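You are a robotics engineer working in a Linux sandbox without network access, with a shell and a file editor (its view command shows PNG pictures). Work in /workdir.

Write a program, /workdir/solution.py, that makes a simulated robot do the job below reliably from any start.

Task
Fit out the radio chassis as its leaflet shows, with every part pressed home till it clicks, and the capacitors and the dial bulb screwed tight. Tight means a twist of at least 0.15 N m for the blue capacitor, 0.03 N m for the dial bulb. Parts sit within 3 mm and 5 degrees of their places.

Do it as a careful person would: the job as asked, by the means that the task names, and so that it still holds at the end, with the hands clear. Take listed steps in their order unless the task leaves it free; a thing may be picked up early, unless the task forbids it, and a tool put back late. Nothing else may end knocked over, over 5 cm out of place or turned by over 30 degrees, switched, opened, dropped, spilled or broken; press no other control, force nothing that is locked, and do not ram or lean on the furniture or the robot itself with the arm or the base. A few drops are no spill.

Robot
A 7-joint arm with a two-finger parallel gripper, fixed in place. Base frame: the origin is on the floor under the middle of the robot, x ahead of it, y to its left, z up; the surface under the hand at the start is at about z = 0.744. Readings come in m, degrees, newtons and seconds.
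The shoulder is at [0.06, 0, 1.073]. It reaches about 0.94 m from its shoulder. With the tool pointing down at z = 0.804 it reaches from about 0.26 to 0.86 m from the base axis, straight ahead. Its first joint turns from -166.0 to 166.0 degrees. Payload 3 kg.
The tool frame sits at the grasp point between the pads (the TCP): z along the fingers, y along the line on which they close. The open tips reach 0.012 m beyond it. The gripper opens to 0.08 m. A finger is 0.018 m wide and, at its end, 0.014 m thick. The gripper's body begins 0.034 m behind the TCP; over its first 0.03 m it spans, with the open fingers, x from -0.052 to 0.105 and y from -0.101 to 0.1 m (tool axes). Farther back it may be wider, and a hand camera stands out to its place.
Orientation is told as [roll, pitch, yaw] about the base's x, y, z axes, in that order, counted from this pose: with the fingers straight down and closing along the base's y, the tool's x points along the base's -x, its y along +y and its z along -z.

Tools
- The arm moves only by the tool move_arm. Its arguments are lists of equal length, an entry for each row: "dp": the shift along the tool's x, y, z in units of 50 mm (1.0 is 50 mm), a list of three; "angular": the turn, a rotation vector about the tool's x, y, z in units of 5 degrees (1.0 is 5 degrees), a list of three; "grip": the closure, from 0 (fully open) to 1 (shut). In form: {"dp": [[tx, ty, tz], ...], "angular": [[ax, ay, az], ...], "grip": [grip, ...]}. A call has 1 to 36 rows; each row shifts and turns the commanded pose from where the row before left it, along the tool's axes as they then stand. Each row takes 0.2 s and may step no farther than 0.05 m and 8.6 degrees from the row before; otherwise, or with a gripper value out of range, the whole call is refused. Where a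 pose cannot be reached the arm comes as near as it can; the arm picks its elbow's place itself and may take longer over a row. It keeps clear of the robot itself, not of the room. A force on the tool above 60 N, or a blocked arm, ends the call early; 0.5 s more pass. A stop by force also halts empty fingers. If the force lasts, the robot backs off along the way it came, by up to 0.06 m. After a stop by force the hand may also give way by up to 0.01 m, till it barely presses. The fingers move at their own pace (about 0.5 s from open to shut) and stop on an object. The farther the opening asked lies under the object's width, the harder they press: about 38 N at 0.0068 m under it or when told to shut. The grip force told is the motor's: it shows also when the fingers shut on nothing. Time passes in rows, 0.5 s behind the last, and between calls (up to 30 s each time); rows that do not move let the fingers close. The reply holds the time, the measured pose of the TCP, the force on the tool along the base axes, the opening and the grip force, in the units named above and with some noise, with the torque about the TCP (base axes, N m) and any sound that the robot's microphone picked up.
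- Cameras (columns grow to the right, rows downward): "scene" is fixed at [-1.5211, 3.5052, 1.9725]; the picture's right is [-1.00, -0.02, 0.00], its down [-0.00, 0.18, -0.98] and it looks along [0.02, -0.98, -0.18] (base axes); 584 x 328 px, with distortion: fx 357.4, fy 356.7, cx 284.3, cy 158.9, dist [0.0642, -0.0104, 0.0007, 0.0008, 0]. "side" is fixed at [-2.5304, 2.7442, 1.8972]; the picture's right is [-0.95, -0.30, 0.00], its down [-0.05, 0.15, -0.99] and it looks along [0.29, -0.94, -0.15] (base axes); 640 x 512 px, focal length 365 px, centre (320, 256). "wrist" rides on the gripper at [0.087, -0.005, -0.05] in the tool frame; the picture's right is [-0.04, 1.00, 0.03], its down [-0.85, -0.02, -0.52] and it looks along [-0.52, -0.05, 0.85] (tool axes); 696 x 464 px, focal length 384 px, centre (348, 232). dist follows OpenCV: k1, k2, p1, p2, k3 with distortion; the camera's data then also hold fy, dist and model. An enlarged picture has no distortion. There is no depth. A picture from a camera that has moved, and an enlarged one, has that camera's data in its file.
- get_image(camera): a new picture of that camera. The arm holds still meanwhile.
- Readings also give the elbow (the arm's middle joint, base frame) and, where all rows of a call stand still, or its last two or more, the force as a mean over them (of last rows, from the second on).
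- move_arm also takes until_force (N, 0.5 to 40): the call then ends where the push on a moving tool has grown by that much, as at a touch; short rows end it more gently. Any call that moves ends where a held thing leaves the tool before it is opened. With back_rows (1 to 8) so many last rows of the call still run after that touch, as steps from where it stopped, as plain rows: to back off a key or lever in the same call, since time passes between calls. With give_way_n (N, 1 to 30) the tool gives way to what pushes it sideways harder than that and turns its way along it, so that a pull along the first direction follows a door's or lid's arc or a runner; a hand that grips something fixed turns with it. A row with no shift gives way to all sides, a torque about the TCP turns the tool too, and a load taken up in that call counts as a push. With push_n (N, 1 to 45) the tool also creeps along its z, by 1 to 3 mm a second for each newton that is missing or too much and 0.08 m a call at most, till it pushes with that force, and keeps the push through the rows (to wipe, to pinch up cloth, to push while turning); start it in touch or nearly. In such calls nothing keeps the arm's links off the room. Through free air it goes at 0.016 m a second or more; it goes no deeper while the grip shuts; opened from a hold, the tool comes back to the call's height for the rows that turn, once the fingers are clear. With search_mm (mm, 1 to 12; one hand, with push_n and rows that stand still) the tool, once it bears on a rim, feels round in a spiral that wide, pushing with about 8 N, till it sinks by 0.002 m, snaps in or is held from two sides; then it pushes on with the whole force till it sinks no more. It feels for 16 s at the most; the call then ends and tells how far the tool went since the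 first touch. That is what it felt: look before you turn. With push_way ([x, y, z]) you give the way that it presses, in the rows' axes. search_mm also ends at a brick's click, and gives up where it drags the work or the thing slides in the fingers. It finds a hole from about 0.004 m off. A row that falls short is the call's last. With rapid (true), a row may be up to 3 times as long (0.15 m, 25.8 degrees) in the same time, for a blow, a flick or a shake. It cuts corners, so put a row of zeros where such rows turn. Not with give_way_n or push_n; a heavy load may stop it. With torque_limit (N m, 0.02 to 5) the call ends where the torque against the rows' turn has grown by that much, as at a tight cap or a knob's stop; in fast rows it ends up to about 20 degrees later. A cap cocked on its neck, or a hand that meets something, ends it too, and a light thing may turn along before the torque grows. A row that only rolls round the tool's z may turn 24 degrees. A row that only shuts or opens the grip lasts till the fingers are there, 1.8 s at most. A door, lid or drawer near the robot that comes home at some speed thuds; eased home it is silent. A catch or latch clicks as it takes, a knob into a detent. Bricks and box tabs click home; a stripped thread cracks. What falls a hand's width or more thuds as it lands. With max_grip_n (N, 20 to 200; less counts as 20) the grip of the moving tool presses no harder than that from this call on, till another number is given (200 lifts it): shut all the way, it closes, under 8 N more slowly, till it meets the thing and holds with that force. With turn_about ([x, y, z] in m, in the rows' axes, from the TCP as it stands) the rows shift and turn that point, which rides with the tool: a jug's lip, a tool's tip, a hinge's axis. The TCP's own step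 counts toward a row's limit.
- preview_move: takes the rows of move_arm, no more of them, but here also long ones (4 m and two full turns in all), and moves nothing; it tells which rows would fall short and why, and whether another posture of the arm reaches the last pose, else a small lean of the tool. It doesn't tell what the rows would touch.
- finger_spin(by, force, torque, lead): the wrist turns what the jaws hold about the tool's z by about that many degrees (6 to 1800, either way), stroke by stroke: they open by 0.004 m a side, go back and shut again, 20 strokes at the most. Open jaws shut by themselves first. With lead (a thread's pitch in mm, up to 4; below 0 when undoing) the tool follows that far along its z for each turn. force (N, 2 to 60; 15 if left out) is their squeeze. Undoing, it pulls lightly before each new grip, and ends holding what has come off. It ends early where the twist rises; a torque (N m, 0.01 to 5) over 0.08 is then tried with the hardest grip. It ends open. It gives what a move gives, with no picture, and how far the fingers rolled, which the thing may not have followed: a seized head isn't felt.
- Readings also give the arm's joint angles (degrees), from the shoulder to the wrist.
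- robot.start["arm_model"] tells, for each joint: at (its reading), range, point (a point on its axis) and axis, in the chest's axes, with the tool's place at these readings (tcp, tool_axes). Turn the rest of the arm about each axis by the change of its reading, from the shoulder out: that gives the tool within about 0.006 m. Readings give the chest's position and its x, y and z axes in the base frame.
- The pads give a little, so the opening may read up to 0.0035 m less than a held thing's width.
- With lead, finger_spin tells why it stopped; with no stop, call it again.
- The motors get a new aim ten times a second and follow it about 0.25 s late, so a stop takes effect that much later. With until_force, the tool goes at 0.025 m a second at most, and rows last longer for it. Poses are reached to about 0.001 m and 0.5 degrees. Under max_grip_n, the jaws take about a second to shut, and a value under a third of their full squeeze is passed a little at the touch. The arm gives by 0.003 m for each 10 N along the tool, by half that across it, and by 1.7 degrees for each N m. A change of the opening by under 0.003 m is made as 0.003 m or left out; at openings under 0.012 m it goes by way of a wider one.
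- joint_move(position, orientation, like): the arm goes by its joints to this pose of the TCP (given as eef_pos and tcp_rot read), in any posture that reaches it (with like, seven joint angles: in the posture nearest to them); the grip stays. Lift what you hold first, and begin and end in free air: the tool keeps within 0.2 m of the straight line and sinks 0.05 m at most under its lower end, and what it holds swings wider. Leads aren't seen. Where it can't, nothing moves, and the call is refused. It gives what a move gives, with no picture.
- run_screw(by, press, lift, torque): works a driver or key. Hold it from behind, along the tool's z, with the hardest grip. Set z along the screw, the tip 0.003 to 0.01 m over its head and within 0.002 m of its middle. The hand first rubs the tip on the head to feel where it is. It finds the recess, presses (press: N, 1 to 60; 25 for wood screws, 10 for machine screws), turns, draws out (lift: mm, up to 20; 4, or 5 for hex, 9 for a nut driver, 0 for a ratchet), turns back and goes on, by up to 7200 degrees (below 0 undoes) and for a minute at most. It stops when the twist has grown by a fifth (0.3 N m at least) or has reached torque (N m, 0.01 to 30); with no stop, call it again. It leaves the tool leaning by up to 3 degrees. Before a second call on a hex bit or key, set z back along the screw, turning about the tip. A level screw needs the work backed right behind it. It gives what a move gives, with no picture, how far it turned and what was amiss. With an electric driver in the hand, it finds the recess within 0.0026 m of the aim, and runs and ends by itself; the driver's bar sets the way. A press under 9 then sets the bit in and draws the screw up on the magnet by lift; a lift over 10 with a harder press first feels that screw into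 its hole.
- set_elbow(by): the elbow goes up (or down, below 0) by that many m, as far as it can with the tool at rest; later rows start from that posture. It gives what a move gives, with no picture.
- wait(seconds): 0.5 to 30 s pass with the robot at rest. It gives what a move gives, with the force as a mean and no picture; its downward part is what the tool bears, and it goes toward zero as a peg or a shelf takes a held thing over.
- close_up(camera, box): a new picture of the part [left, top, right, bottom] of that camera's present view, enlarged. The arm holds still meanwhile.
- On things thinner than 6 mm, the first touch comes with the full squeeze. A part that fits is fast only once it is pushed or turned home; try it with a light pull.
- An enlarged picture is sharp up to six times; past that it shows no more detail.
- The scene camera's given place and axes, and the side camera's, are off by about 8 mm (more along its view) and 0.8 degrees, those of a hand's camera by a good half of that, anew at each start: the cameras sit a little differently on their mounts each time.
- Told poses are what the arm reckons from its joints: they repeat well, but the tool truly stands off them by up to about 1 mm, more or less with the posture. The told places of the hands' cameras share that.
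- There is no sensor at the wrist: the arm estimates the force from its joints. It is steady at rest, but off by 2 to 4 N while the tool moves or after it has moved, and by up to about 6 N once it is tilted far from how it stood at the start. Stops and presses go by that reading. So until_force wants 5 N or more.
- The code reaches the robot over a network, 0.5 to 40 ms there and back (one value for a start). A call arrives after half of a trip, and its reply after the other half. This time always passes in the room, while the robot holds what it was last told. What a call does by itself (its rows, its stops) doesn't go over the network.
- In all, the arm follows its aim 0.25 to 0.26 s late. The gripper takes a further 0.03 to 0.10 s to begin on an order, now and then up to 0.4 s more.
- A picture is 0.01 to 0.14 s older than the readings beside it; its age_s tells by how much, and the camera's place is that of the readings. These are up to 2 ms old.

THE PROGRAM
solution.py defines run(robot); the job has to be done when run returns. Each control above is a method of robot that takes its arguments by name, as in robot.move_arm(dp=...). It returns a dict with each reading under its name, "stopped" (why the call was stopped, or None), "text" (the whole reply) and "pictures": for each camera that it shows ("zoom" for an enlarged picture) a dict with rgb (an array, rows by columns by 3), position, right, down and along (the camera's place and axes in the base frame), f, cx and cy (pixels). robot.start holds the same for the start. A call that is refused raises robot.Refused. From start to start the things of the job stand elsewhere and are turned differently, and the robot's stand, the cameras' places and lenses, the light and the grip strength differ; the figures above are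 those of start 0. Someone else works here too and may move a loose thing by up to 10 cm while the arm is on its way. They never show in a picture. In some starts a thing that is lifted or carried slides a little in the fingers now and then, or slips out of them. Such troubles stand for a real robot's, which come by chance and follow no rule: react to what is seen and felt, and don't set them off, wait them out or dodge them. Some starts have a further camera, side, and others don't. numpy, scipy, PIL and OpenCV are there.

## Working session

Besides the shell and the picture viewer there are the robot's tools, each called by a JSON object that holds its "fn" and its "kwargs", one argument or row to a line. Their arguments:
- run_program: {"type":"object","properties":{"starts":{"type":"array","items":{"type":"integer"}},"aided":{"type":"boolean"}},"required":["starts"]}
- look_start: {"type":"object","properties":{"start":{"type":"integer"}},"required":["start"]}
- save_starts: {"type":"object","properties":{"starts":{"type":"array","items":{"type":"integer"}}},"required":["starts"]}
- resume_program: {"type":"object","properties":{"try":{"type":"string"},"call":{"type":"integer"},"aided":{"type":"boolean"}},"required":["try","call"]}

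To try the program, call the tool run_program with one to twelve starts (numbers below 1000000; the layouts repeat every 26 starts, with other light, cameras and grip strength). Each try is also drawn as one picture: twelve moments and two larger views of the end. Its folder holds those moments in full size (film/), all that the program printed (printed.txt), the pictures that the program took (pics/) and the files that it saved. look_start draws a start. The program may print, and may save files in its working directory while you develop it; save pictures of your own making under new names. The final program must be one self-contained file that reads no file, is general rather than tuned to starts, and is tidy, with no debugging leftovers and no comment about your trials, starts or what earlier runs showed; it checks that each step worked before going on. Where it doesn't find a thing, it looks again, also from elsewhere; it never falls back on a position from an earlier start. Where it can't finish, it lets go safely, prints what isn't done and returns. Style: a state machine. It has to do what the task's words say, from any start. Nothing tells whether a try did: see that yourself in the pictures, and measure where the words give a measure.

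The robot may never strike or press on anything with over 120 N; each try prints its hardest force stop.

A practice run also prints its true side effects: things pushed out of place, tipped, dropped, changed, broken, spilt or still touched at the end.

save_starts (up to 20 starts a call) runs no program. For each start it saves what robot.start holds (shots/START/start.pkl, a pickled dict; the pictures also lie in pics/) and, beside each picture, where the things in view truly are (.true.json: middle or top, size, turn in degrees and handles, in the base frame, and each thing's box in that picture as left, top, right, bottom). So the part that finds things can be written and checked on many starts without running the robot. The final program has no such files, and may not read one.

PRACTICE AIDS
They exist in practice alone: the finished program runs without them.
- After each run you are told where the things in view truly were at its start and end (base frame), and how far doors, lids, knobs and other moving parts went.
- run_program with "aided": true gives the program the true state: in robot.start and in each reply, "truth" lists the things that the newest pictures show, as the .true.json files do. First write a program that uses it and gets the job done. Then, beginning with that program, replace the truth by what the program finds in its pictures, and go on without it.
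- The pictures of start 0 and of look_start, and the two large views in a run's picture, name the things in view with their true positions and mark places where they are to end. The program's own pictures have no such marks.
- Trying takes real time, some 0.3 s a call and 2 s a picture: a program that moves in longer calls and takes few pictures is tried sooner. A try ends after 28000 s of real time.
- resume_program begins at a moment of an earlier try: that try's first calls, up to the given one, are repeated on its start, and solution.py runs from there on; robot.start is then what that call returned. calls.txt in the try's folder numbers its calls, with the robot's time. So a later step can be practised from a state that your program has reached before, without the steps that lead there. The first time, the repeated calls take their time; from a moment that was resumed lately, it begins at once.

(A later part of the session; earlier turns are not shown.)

```bash
cd /workdir && ls -la . src dev data && cat dev/build.sh && cat src/00_head.py src/10_view.py
```

```text
.:
total 52
drwxr-xr-x  9 agent agent 4096 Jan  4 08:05 .
drwxr-xr-x 22 root  root  4096 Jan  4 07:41 ..
drwxr-xr-x  3 agent agent 4096 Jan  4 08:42 data
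drwxr-xr-x  2 agent agent 4096 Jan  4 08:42 dev
drwxr-xr-x  2 agent agent 4096 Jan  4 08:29 pics
drwxr-xr-x 22 agent agent 4096 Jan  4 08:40 runs
drwxr-xr-x 25 agent agent 4096 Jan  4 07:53 shots
-rw-r--r--  1 agent agent 8681 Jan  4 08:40 solution.py
drwxr-xr-x  2 agent agent 4096 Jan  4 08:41 src
drwxr-xr-x  3 agent agent 4096 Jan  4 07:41 start0

data:
total 573268
drwxr-xr-x 3 agent agent     4096 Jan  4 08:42 .
drwxr-xr-x 9 agent agent     4096 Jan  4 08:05 ..
-rw-r--r-- 1 agent agent     3588 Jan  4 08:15 cal.pkl
-rw-r--r-- 1 agent agent      386 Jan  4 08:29 cal0.pkl
-rw-r--r-- 1 agent agent 41063391 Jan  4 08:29 details0.pkl
drwxr-xr-x 2 agent agent     4096 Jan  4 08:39 hand
-rw-r--r-- 1 agent agent 40740773 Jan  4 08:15 parts0.pkl
-rw-r--r-- 1 agent agent 29135834 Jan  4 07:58 s0.pkl
-rw-r--r-- 1 agent agent 27193685 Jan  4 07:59 s1.pkl
-rw-r--r-- 1 agent agent 30113241 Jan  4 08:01 s10.pkl
-rw-r--r-- 1 agent agent 30114245 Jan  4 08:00 s11.pkl
-rw-r--r-- 1 agent agent 30114912 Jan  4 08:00 s12.pkl
-rw-r--r-- 1 agent agent 30113991 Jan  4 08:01 s13.pkl
-rw-r--r-- 1 agent agent 21367073 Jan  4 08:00 s14.pkl
-rw-r--r-- 1 agent agent 30112360 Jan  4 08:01 s15.pkl
-rw-r--r-- 1 agent agent 30108394 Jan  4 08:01 s16.pkl
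-rw-r--r-- 1 agent agent 30109761 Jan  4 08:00 s17.pkl
-rw-r--r-- 1 agent agent 23311492 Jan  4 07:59 s2.pkl
-rw-r--r-- 1 agent agent 25255335 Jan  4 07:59 s3.pkl
-rw-r--r-- 1 agent agent 25253567 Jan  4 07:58 s4.pkl
-rw-r--r-- 1 agent agent 30110476 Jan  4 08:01 s5.pkl
-rw-r--r-- 1 agent agent 28162799 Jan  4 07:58 s6.pkl
-rw-r--r-- 1 agent agent 27195180 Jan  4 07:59 s7.pkl
-rw-r--r-- 1 agent agent 29144489 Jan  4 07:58 s8.pkl
-rw-r--r-- 1 agent agent 28170763 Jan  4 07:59 s9.pkl
-rw-r--r-- 1 agent agent    64812 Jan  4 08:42 true_parts.pkl

dev:
total 144
drwxr-xr-x 2 agent agent  4096 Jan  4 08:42 .
drwxr-xr-x 9 agent agent  4096 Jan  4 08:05 ..
-rw-r--r-- 1 agent agent  4704 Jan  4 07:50 base.py
-rwxr-xr-x 1 agent agent   361 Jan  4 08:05 build.sh
-rw-r--r-- 1 agent agent   460 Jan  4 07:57 chk.py
-rw-r--r-- 1 agent agent   859 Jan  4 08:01 leaf.py
-rw-r--r-- 1 agent agent  1310 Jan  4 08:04 leaf2.py
-rw-r--r-- 1 agent agent 21848 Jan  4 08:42 lib.py
-rw-r--r-- 1 agent agent   726 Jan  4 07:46 mont.py
-rw-r--r-- 1 agent agent   751 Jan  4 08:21 p1.py
-rw-r--r-- 1 agent agent  1075 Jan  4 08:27 p2.py
-rw-r--r-- 1 agent agent  2802 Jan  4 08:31 p3.py
-rw-r--r-- 1 agent agent  1251 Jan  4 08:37 p4.py
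-rw-r--r-- 1 agent agent   302 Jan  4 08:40 p5.py
-rw-r--r-- 1 agent agent  3675 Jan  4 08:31 ph.py
-rwxr-xr-x 1 agent agent   339 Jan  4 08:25 pr.sh
-rw-r--r-- 1 agent agent  2548 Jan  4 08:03 r1.py
-rw-r--r-- 1 agent agent   734 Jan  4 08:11 t1.py
-rw-r--r-- 1 agent agent  1341 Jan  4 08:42 t10.py
-rw-r--r-- 1 agent agent  1724 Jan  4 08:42 t11.py
-rw-r--r-- 1 agent agent   900 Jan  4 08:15 t2.py
-rw-r--r-- 1 agent agent  1340 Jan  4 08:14 t3.py
-rw-r--r-- 1 agent agent  1098 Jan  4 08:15 t4.py
-rw-r--r-- 1 agent agent   757 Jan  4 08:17 t5.py
-rw-r--r-- 1 agent agent   613 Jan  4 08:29 t6.py
-rw-r--r-- 1 agent agent  1304 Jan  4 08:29 t7.py
-rw-r--r-- 1 agent agent   520 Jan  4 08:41 t8.py
-rw-r--r-- 1 agent agent   538 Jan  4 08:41 t9.py
-rw-r--r-- 1 agent agent  1144 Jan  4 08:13 t_cal.py
-rw-r--r-- 1 agent agent  1848 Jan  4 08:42 util.py

src:
total 40
drwxr-xr-x 2 agent agent 4096 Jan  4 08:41 .
drwxr-xr-x 9 agent agent 4096 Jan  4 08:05 ..
-rw-r--r-- 1 agent agent 2648 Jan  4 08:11 00_head.py
-rw-r--r-- 1 agent agent 6628 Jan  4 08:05 10_view.py
-rw-r--r-- 1 agent agent 4205 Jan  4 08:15 20_chassis.py
-rw-r--r-- 1 agent agent 8361 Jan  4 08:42 30_parts.py
#!/bin/bash
# usage: build.sh [extra files]; writes dev/lib.py and solution.py
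cd /workdir; python3 - "$@" <<'P'
import glob,sys
s='\n\n\n'.join(open(f).read().strip('\n') for f in sorted(glob.glob('src/*.py')))+'\n'
open('dev/lib.py','w').write(s)
if sys.argv[1:]!=['-']: open('solution.py','w').write(s+''.join('\n\n'+open(f).read() for f in sys.argv[1:]))
P
"""Fits out the radio chassis as its leaflet shows."""
from dataclasses import dataclass, field, replace
from itertools import permutations, product

import cv2
import numpy as np
from scipy import fft, ndimage
from scipy.optimize import least_squares
from scipy.spatial.transform import Rotation


# ---------------------------------------------------------------- geometry

MM = 0.001
UP = np.array([0.0, 0.0, 1.0])
TOOL_DOWN = np.diag([-1.0, 1.0, -1.0])
SHOULDER = np.array([0.06, 0.0, 1.073])
ROUGH_TABLE_Z = 0.744


def unit(v):
    return v / np.maximum(np.linalg.norm(v, axis=-1, keepdims=True), 1e-12)


def turn(axis, degrees):
    """Rotation matrix (or a stack of them) about 'x', 'y' or 'z'."""
    vector = np.radians(degrees)[..., None] * np.eye(3)["xyz".index(axis)]
    return Rotation.from_rotvec(vector).as_matrix()


def spin(vector):
    return Rotation.from_rotvec(vector).as_matrix()


def heading(degrees):
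    a = np.radians(degrees)
    return np.stack([np.cos(a), np.sin(a), 0 * a], -1)


def azimuth(v):
    return np.degrees(np.arctan2(v[..., 1], v[..., 0]))


def angle_between(a, b):
    return np.degrees(np.arccos(np.clip(np.sum(unit(a) * unit(b), -1), -1, 1)))


def flat_distance(a, b):
    return np.linalg.norm((a - b)[..., :2], axis=-1)


class Grid:
    """A raster on a plane: columns run along axes[:, 0], rows along axes[:, 1]."""

    def __init__(self, origin, axes, x_range, y_range, step):
        self.axes, self.step = axes, step
        self.corner = origin + axes[:, :2] @ [x_range[0], y_range[0]]
        self.shape = tuple(int(round((r[1] - r[0]) / step)) + 1 for r in (y_range, x_range))

    def point(self, row, col):
        return self.corner + self.step * (np.multiply.outer(col, self.axes[:, 0])
                                          + np.multiply.outer(row, self.axes[:, 1]))

    def points(self):
        return self.point(*np.indices(self.shape))

    def cell(self, points):
        local = (points - self.corner) @ self.axes[:, :2] / self.step
        return local[..., 1], local[..., 0]


def robust_fit(misses, start, tolerances):
    """Minimises the rows of misses(x), playing down outliers, with a unit pull of x toward zero."""
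    x = np.array(start, float)
    for tolerance in tolerances:
        base = misses(x)
        weight = np.broadcast_to(1 / (1 + (base ** 2).sum(1, keepdims=True) / tolerance ** 2), base.shape)
        slope = np.stack([(misses(x + 1e-3 * e) - base).ravel() / 1e-3 for e in np.eye(len(x))], 1)
        weighted = slope.T * weight.ravel()
        x -= np.linalg.solve(weighted @ slope + np.eye(len(x)), weighted @ base.ravel() + x)
    return x
# ---------------------------------------------------------------- pictures

TONE_MIX = np.float32([[0.36, 0.5, 0.14], [1.6, -1.6, 0.0], [0.4, 0.4, -0.8]])
FINGER_CORNERS = MM * np.array([(x, y, z) for x in (-12, 12) for y, z in
                                ((-2, 14), (16, 14), (30, -24), (30, -36), (-2, -36))])


class View:
    """One picture of the hand camera, with the fingers masked out."""

    def __init__(self, picture, tool_position, tool_axes, opening, mount_error):
        self.rgb = picture["rgb"].astype(np.float32) / 255
        self.tone = np.log(self.rgb + 0.08) @ TONE_MIX.T
        self.f = picture["f"]
        self.centre = np.array([picture["cx"], picture["cy"]]) - 0.5
        self.told_eye = np.array(picture["position"], float)
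        self.told_axes = np.stack([picture[k] for k in ("right", "down", "along")], 1)
        self.tool_position, self.tool_axes, self.opening = tool_position, tool_axes, opening
        self.correct(mount_error)
        self.mask_fingers()

    def correct(self, mount_error):
        self.eye = self.told_eye + self.told_axes @ mount_error[:3]
        self.axes = self.told_axes @ spin(mount_error[3:])

    def mask_fingers(self):
        self.clear = np.ones(self.rgb.shape[:2], np.float32)
        for side in (-1, 1):
            corners = (FINGER_CORNERS + [0, self.opening / 2, 0]) * [1, side, 1]
            self.mask(corners @ self.tool_axes.T + self.tool_position)

    def mask(self, corners):
        hull = cv2.convexHull(np.clip(self.project(corners), -2e4, 2e4).astype(np.int32))
        cv2.fillConvexPoly(self.clear, hull, 0)

    def project(self, points):
        local = (points - self.eye) @ self.axes
        return self.centre + self.f * local[..., :2] / np.maximum(local[..., 2:], 1e-4)

    def sample(self, image, pixels):
        """Bilinear values at pixels; zero outside the picture."""
        flat = pixels.reshape(-1, 2).astype(np.float32)
        padded = np.concatenate([flat, np.zeros((-len(flat) % 1024 or 1024, 2), np.float32)])
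        values = cv2.remap(image, np.clip(padded, -9, 9999).reshape(-1, 1024, 2), None, cv2.INTER_LINEAR)
        return values.reshape(len(padded), -1)[:len(flat)].reshape(pixels.shape[:-1] + image.shape[2:])

    def sees(self, points):
        return self.sample(self.clear, self.project(points)) > 0.99

    def rectify(self, image, grid, lift=0.0):
        """The image laid onto the grid's plane (shifted by lift), and where that is valid."""
        offset = grid.corner + lift * grid.axes[:, 2] - self.eye
        basis = self.axes.T @ np.column_stack([grid.step * grid.axes[:, :2], offset])
        lens = np.array([[self.f, 0, self.centre[0]], [0, self.f, self.centre[1]], [0, 0, 1]])
        warped, clear = (cv2.warpPerspective(i, lens @ basis, grid.shape[::-1],
                                             flags=cv2.INTER_LINEAR | cv2.WARP_INVERSE_MAP)
                         for i in (image, self.clear))
        rows, cols = np.ogrid[:grid.shape[0], :grid.shape[1]]
        return warped, (clear > 0.99) & (basis[2, 0] * cols + basis[2, 1] * rows + basis[2, 2] > 0.02)


def edge_field(tone, valid, soft, blur=0.8):
    """Edge directions as complex numbers of twice their angle, with a strength that saturates."""
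    smooth = cv2.GaussianBlur(tone, (0, 0), blur)
    slope = cv2.Scharr(smooth, -1, 1, 0, scale=1 / 32) + 1j * cv2.Scharr(smooth, -1, 0, 1, scale=1 / 32)
    tensor = np.atleast_3d(slope ** 2).sum(2)
    inside = cv2.erode(valid.astype(np.uint8), np.ones((int(4 * blur) + 3,) * 2, np.uint8))
    return (inside * tensor / (np.abs(tensor) + soft ** 2)).astype(np.complex64)


def outline_kernel(points, normals, shape):
    """Spectrum of an outline given as complex points (in cells) and complex unit normals."""
    kernel = np.zeros(shape, np.complex64)
    cells = tuple(np.round(c).astype(int) % n for c, n in zip((points.imag, points.real), shape))
    np.add.at(kernel, cells, normals ** 2 / len(points))
    return np.conj(fft.fft2(kernel))


def match_outline(edges, points, normals, angles, blur=1.0):
    """For each cell, the best agreement of the turned outline with the edges, and its angle."""
    margin = int(np.abs(points).max()) + 1
    shape = [fft.next_fast_len(n + margin) for n in edges.shape]
    spectrum = ndimage.fourier_gaussian(fft.fft2(edges, shape), blur)
    best, best_angle = np.full(edges.shape, -1.0, np.float32), np.zeros(edges.shape, np.float32)
    for angle in angles:
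        rotor = np.exp(1j * np.radians(angle))
        score = fft.ifft2(spectrum * outline_kernel(points * rotor, normals * rotor, shape))
        score = score.real[:edges.shape[0], :edges.shape[1]]
        best_angle[score > best] = angle
        best = np.maximum(best, score)
    return best, best_angle


def polygon_outline(corners, step):
    """Evenly spaced complex points and normals along a closed polygon."""
    closed = np.append(corners, corners[0])
    run = np.append(0, np.cumsum(np.abs(np.diff(closed))))
    at = np.arange(step / 2, run[-1], step)
    side = np.diff(closed)[np.searchsorted(run, at) - 1]
    return np.interp(at, run, closed), 1j * side / np.abs(side)


def box_outline(half_x, half_y, step):
    return polygon_outline(half_x * np.array([1, -1, -1, 1]) + 1j * half_y * np.array([1, 1, -1, -1]), step)


def peak(score):
    """Row, column (to a fraction of a cell) and value of the maximum."""
    row, col = np.unravel_index(np.argmax(score), score.shape)
    around = np.pad(score, 1, "edge")[row:row + 3, col:col + 3]
    shift = [(a - c) / min(2 * (a - 2 * b + c), -1e-9) for a, b, c in (around[:, 1], around[1])]
    return row + shift[0], col + shift[1], float(score[row, col])


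def locate_round(view, centre, radius, reach):
    """Pixel and score of the middle of a level round thing within reach of where it is expected."""
    step = radius / 9
    half = step * np.ceil((reach + 1.6 * radius) / step)
    grid = Grid(centre, np.eye(3), (-half, half), (-half, half), step)
    tone, valid = view.rectify(view.tone, grid)
    cells_per_pixel = np.linalg.norm(centre - view.eye) / view.f / step
    edges = edge_field(tone * np.float32([1, 0.4, 0.4]), valid, 0.03 / max(cells_per_pixel, 1.5), 1.0)
    offsets = np.add.outer(1j * np.arange(-13, 14), np.arange(-13, 14))
    weight = np.exp(-((np.abs(offsets) - 8) / 3) ** 2)
    ring = (weight / weight.sum() * np.exp(2j * np.angle(offsets))).astype(np.complex64)
    score = cv2.matchTemplate(*(np.dstack([a.real, a.imag]) for a in (edges, ring)), cv2.TM_CCORR)
    row, col, value = peak(score)
    return view.project(grid.point(row + 13, col + 13)), value
```

```bash
cd /workdir && cat src/20_chassis.py src/30_parts.py dev/util.py
```

```text
# ---------------------------------------------------------------- the chassis
# Sizes are those of the design in mm; the real set is larger or smaller by a measured scale.

PLATE_HALF = (160, 100)
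PLATE_TOP = 45
SOCKET_RADIUS = {"valve": 17.5, "capacitor": 13, "glass": 14, "coil": 15, "bulb": 9}
SOCKETS = {"valve": [(5, 0), (45.8, 64), (-12.2, 64)],
           "capacitor": [(68, 0), (130, 0)],
           "glass": [(-128, -64), (0, -64), (128, -64)],
           "coil": [(-64, -64), (64, -64)],
           "bulb": [(-55, 0)]}
RIMS = np.array([(x, y, PLATE_TOP + 8, SOCKET_RADIUS[name] - 1)
                 for name, places in SOCKETS.items() for x, y in places], float)
MARKS = np.array([(x + side * (r + 6), y, PLATE_TOP + 0.4, 1.9) for x, y, _, r in RIMS for side in (-1, 1)]
                 + [(x - 16, y - 21, PLATE_TOP + 0.4, 4.2) for x, y in SOCKETS["valve"]], float)


@dataclass
class Placement:
    """Where something stands on the table: the middle of its foot, its turn and its scale."""
    origin: np.ndarray
    yaw: float
    scale: float

    def world(self, design):
        return self.origin + MM * self.scale * np.asarray(design, float) @ turn("z", self.yaw).T

    def design(self, points):
        return (points - self.origin) @ turn("z", self.yaw) / (MM * self.scale)

    def moved(self, by):
        return Placement(self.origin + by[:3], self.yaw + np.degrees(by[3]), self.scale + by[4])


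def plan_outline():
    """The chassis from above: the sockets' rings and the plate's edge, in design mm."""
    around = np.exp(2j * np.pi * np.arange(32) / 32)
    rings = [(x + 1j * y + k * r * around, around) for x, y, _, r in RIMS for k in (0.8, 1.05)]
    return [np.concatenate(a) for a in zip(*rings, box_outline(*PLATE_HALF, 6))]


def spot_chassis(view, table_z, scales):
    """The best place for the chassis in one view, and its score."""
    grid = Grid(UP * (table_z + 0.045), np.eye(3), (0.0, 1.0), (-0.9, 0.9), 2.5 * MM)
    edges = edge_field(*view.rectify(view.tone, grid), 0.05, 0.6)
    points, normals = plan_outline()
    found = []
    for scale in scales:
        score, angle = match_outline(edges, points * scale * MM / grid.step, normals, range(0, 360, 3), 0.7)
        row, col, value = peak(score)
        origin = grid.point(row, col) - 0.045 * UP
        found.append((Placement(origin, float(angle[round(row), round(col)]), scale), value))
    return max(found, key=lambda f: f[1])


def sight_marks(view, chassis, marks, reach, least):
    """Design points and pixels of those round marks that the view shows clearly."""
    seen = []
    for mark in marks[view.sees(chassis.world(marks[:, :3]))]:
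        pixel, score = locate_round(view, chassis.world(mark[:3]), mark[3] * MM * chassis.scale, reach)
        if score > least:
            seen.append(np.append(mark[:3], pixel))
    return np.array(seen).reshape(-1, 5)


def fit_chassis(views, chassis, marks, reach, spread, mount_error=None):
    """Fits the chassis (x, y, z, yaw and scale, held to their spread) to its marks in the views.

    With a mount error given, that is fitted too. Returns both and the number of agreeing marks.
    """
    fine = marks is MARKS
    sights = [sight_marks(v, chassis, marks, reach, 0.4 if fine else 0.2) for v in views]
    spread = np.append(spread, [] if mount_error is None else [0.005] * 3 + [0.01] * 3)
    noise = 0.3 * MM if fine else 1.2 * MM
    per_pixel = [(chassis.world(s[:, :3]) - v.eye) @ v.axes[:, 2:] / v.f / noise for v, s in zip(views, sights)]

    def misses(x):
        moved, found = chassis.moved(x[:5] * spread[:5]), []
        for view, seen, weight in zip(views, sights, per_pixel):
            if mount_error is not None:
                view.correct(mount_error + x[5:] * spread[5:])
            found.append((view.project(moved.world(seen[:, :3])) - seen[:, 3:]) * weight)
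        return np.concatenate(found)

    x = robust_fit(misses, np.zeros(len(spread)), np.geomspace(12, 1.2, 12))
    agreeing = int((np.linalg.norm(misses(x), axis=1) < 2.5).sum())
    fit_chassis.debug = (sights, misses(x) * noise)
    x = x * spread
    return chassis.moved(x[:5]), None if mount_error is None else mount_error + x[5:], agreeing
# ---------------------------------------------------------------- the parts
# Every part is round: its profile lists (height over the foot, radius) in design mm, band by band.

def big_valve(colour):
    return [("black", (0, 11), (2, 12.8), (11, 12.8), (12, 14.3), (21.5, 14.3)),
            (colour, (41, 16.5), (52, 16.5), (64, 11.5), (74, 11.5), (78.3, 8), (80, 4)),
            ("brass", (87, 4))]


PROFILES = {
    "dial bulb": [("brass", (0, 3.4), (1.3, 4.8), (13, 4.8)), ("cream", (16, 6.8), (28, 6.8), (31, 5.3), (34, 2))],
    "fuse": [("silver", (0, 5), (9, 5)), ("cream", (29, 5)), ("silver", (38, 5))],
    "aerial rod": [("black", (0, 5), (20, 5)), ("copper", (36, 5)), ("black", (64, 5)),
                   ("copper", (80, 5)), ("black", (100, 5))],
    "red valve": big_valve("red"),
    "gold valve": big_valve("gold"),
    "grey valve": big_valve("grey"),
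    "capacitor": [("silver", (0, 6.5), (1.8, 8), (9, 8)), ("blue", (9, 13.9), (68, 13.9)),
                  ("silver", (70.5, 13.6), (72, 12))],
    "glass valve": [("silver", (0, 9), (1.8, 10.4), (12, 10.4)), ("glass", (50, 10.4), (55, 5), (58, 2), (60, 1))],
    "coil": [("black", (0, 7.2), (2, 8.8), (9, 8.8)), ("copper", (9, 16), (61, 16), (64, 13))],
    "screening can": [("tin", (0, 16.5), (12, 16.5), (14, 16), (65, 16), (68, 13), (68, 6.3)), ("hole", (68, 0.1))],
}


class Kind:
    """The shape of one kind of part in metres, with heights counted from its middle."""

    def __init__(self, name, scale):
        self.name, self.mm = name, MM * scale
        corners = [(colour, *corner) for colour, *band in PROFILES[name] for corner in band]
        corners = [(corners[0][0], 0, 0)] + corners + [(*corners[-1][:2], 0)]
        self.colours = np.array([c[0] for c in corners[1:]])
        self.length = corners[-1][1] * self.mm
        self.profile = np.array([c[1:] for c in corners]) * self.mm - [self.length / 2, 0]
        self.radius = self.profile[:, 1].max()
        self.normals = unit(np.diff(self.profile, axis=0))[:, ::-1] * [-1, 1]
        self.spacing = self.length / 40 + self.radius / 10
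        self.sample_edges()

    def sample_edges(self):
        """Places along the flanks and around the rims where an edge may show."""
        run = np.append(0, np.cumsum(np.linalg.norm(np.diff(self.profile, axis=0), axis=1)))
        at = np.arange(self.spacing / 2, run[-1], self.spacing)
        face = np.searchsorted(run, at) - 1
        at, self.flank_face = (a[self.normals[face, 1] > 0.1] for a in (at, face))
        self.flank = np.stack([np.interp(at, run, p) for p in self.profile.T], 1)
        counts = (2 * np.pi * self.profile[:, 1] / self.spacing).astype(int)
        self.rim_corner = np.repeat(np.arange(len(counts)), counts)
        self.rim_angle = np.concatenate([2 * np.pi * (np.arange(n) + 0.5) / max(n, 1) for n in counts])

    def radius_at(self, heights):
        return np.interp(heights, *self.profile.T, left=0, right=0)


@dataclass(eq=False)
class Part:
    """A part at a pose; its axis points from the foot to the top."""
    kind: Kind
    centre: np.ndarray
    axis: np.ndarray
    score: float = 0.0

    def at(self, heights):
        return self.centre + np.multiply.outer(heights, self.axis)

    def frame(self, toward=UP):
        """Columns: the axis, a direction across, and the direction off the axis nearest to toward."""
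        across = unit(np.cross(toward + [1e-6, 2e-6, 0], self.axis))
        return np.column_stack([self.axis, across, np.cross(self.axis, across)])

    def outline(self, eye):
        """Points and tangents of the edges that show from the eye."""
        kind, frame = self.kind, self.frame(eye - self.centre)
        local_eye = (eye - self.centre) @ frame

        def facing_limit(face, place):
            normal = kind.normals[face]
            return ((normal * place).sum(1) - normal[:, 0] * local_eye[0]) / (normal[:, 1] * local_eye[2] + 1e-9)

        limit = facing_limit(kind.flank_face, kind.flank)
        grazed = np.abs(limit) < 1
        corner = kind.rim_corner
        lower, upper = (np.cos(kind.rim_angle) > facing_limit(f, kind.profile[corner]) for f in (corner - 1, corner))
        shows = (lower ^ upper) | (lower & (kind.colours[corner - 1] != kind.colours[corner]))
        points = [revolve(kind.profile[corner[shows]], kind.rim_angle[shows])]
        tangents = [np.cross([1, 0, 0], points[0])]
        for angle in (np.arccos(limit[grazed]), -np.arccos(limit[grazed])):
            points.append(revolve(kind.flank[grazed], angle))
            tangents.append(revolve(kind.normals[kind.flank_face[grazed], ::-1] * [1, -1], angle))
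        points, tangents = np.concatenate(points), unit(np.concatenate(tangents))
        ray = points + np.geomspace(0.002, 0.05, 8)[:, None, None] * unit(local_eye - points)
        free = (np.hypot(ray[..., 1], ray[..., 2]) > kind.radius_at(ray[..., 0]) - 0.2 * MM).all(0)
        return self.centre + points[free] @ frame.T, tangents[free] @ frame.T


def revolve(places, angles):
    """Points at (height, radius) places, turned about the first axis away from the third."""
    height, radius = np.moveaxis(places, -1, 0)
    return np.stack(np.broadcast_arrays(height, radius * np.sin(angles), radius * np.cos(angles)), -1)


def edges_near(view, part, reach, moves, hidden):
    """Edges across the part's outline in one view.

    For each visible outline point: offsets (m) and strengths of the edges, how far the point goes across the
    outline under each of the small moves (shift and turn), its weight, and the size of a pixel there.
    """
    points, tangents = part.outline(view.eye)
    keep = view.sees(points) & ~hidden(points, view.eye)
    points, tangents = points[keep], tangents[keep]
    pixels = view.project(points)
    size = ((points - view.eye) @ view.axes[:, 2] / view.f)[:, None]
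    along = (view.project(points + 1e-5 * tangents) - pixels) * size / 1e-5
    across = unit(along)[:, ::-1] * [1, -1]
    shifted = points + 1e-5 * (moves[:, None, :3] + np.cross(moves[:, None, 3:], points - part.centre))
    slopes = ((view.project(shifted) - pixels) * across * size).sum(2).T / 1e-5

    offsets = np.linspace(-reach, reach, 25)
    span = np.maximum(0.9, reach / 12 / size)
    line = pixels[:, None] + offsets[:, None] * (across / size)[:, None]
    tone = np.array([[view.sample(view.tone, line + (span * (a * across + 1.5 * b * unit(along)))[:, None])
                      for b in (-1, 0, 1)] for a in (-1, 1)])
    step = np.linalg.norm((tone[1] - tone[0]).mean(0), axis=2)
    skew = np.linalg.norm((tone[:, 2] - tone[:, 0]).mean(0), axis=2) / 1.5
    before, here, after = step[:, :-2], step[:, 1:-1], step[:, 2:]
    contrast = np.maximum(here - skew[:, 1:-1], 0) * ((here > before) & (here >= after))
    fraction = np.clip((before - after) / np.minimum(2 * (before - 2 * here + after), -1e-9), -0.5, 0.5)
    strength = contrast ** 2 / (contrast ** 2 + 0.07 ** 2) * (view.sample(view.clear, line[:, 1:-1]) > 0.99)
    return offsets[1:-1] + fraction * reach / 12, strength, slopes, np.linalg.norm(along, axis=1), size[:, 0]


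def nothing_hidden(points, eye):
    return np.zeros(len(points), bool)


def fit_part(views, part, moves, reaches, hidden=nothing_hidden):
    """The part, shifted and turned by about the given moves, so that its outline lies on the views' edges."""
    x, fitted = np.zeros(len(moves)), part
    for reach in reaches:
        offsets, strength, slopes, weight, size = map(
            np.concatenate, zip(*(edges_near(v, fitted, reach, moves, hidden) for v in views)))
        offsets += (slopes @ x)[:, None]
        finest = np.hypot(0.7 * size, 0.25 * MM)
        for width in np.geomspace(reach / 1.5, reach / 12, 12):
            blur = np.maximum(width, finest)
            match = strength * np.exp(-0.5 * ((offsets - (slopes @ x)[:, None]) / blur[:, None]) ** 2)
            total = (match ** 2).sum(1) + 1e-12
            weighted = slopes.T * (weight * total / (total + 0.2) / np.hypot(blur / 2, 2 * finest) ** 2)
            x = np.linalg.solve(weighted @ slopes + np.eye(len(x)), weighted @ ((match ** 2 * offsets).sum(1) / total))
        shift, twist = np.split(x @ moves, 2)
        score = weight @ match.max(1) / (weight.sum() + 5)
        fitted = Part(part.kind, part.centre + shift, spin(twist) @ part.axis, score)
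    return fitted
import sys,pickle,time
sys.path.insert(0,'/workdir/dev')
from lib import *
import lib
np.set_printoptions(suppress=True,linewidth=200,precision=4)
def load(s): return pickle.load(open(f'/workdir/data/s{s}.pkl','rb'))
def mkview(x,err=np.zeros(6)):
    return View(x['pic'],np.array(x['p']),Rotation.from_euler('xyz',x['rpy'],degrees=True).as_matrix()@TOOL_DOWN,0.08,err)
def views(D,tags,err=np.zeros(6)): return [mkview(x,err) for x in D['S'] if x['tag'] in tags]
def tr(D,n): return [t for t in D['T'] if t['name']==n]
def tile(ims,cols,out='/workdir/pics/m.png'):
    H=max(i.shape[0] for i in ims);W=max(i.shape[1] for i in ims)
    ims=[cv2.copyMakeBorder(i,0,H-i.shape[0],0,W-i.shape[1],0) for i in ims]
    while len(ims)%cols: ims.append(np.zeros_like(ims[0]))
    cv2.imwrite(out,np.vstack([np.hstack(ims[i:i+cols]) for i in range(0,len(ims),cols)]))
def bgr(rgb): return np.ascontiguousarray(np.clip(rgb[...,::-1]*255,0,255).astype(np.uint8))
NAMES={'dial bulb':'dial bulb','white fuse':'fuse','black aerial rod':'aerial rod','red valve':'red valve','gold valve':'gold valve','grey valve':'grey valve','blue capacitor':'capacitor','small glass valve':'glass valve','copper coil':'coil','screening can':'screening can'}
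def crop(v,part,size=150,label='',gain=1.2):
    u=v.project(part.centre); r=(part.kind.length*0.6+0.006)*v.f/((part.centre-v.eye)@v.axes[:,2]); k=size/2/r
    M=np.float32([[k,0,size/2-k*u[0]],[0,k,size/2-k*u[1]]]); im=cv2.warpAffine(bgr(v.rgb*gain),M,(size,size))
    for p in v.project(part.outline(v.eye)[0]):
        x,y=np.round(M@[*p,1]).astype(int)
        if 0<=x<size and 0<=y<size: im[y,x]=(0,255,0)
    cv2.putText(im,label,(2,11),0,0.38,(255,255,255),1); return im
def pmap(f,xs):
    import multiprocessing as mp
    cv2.setNumThreads(1)
    with mp.get_context('fork').Pool(2) as p: return p.map(f,xs,1)
```

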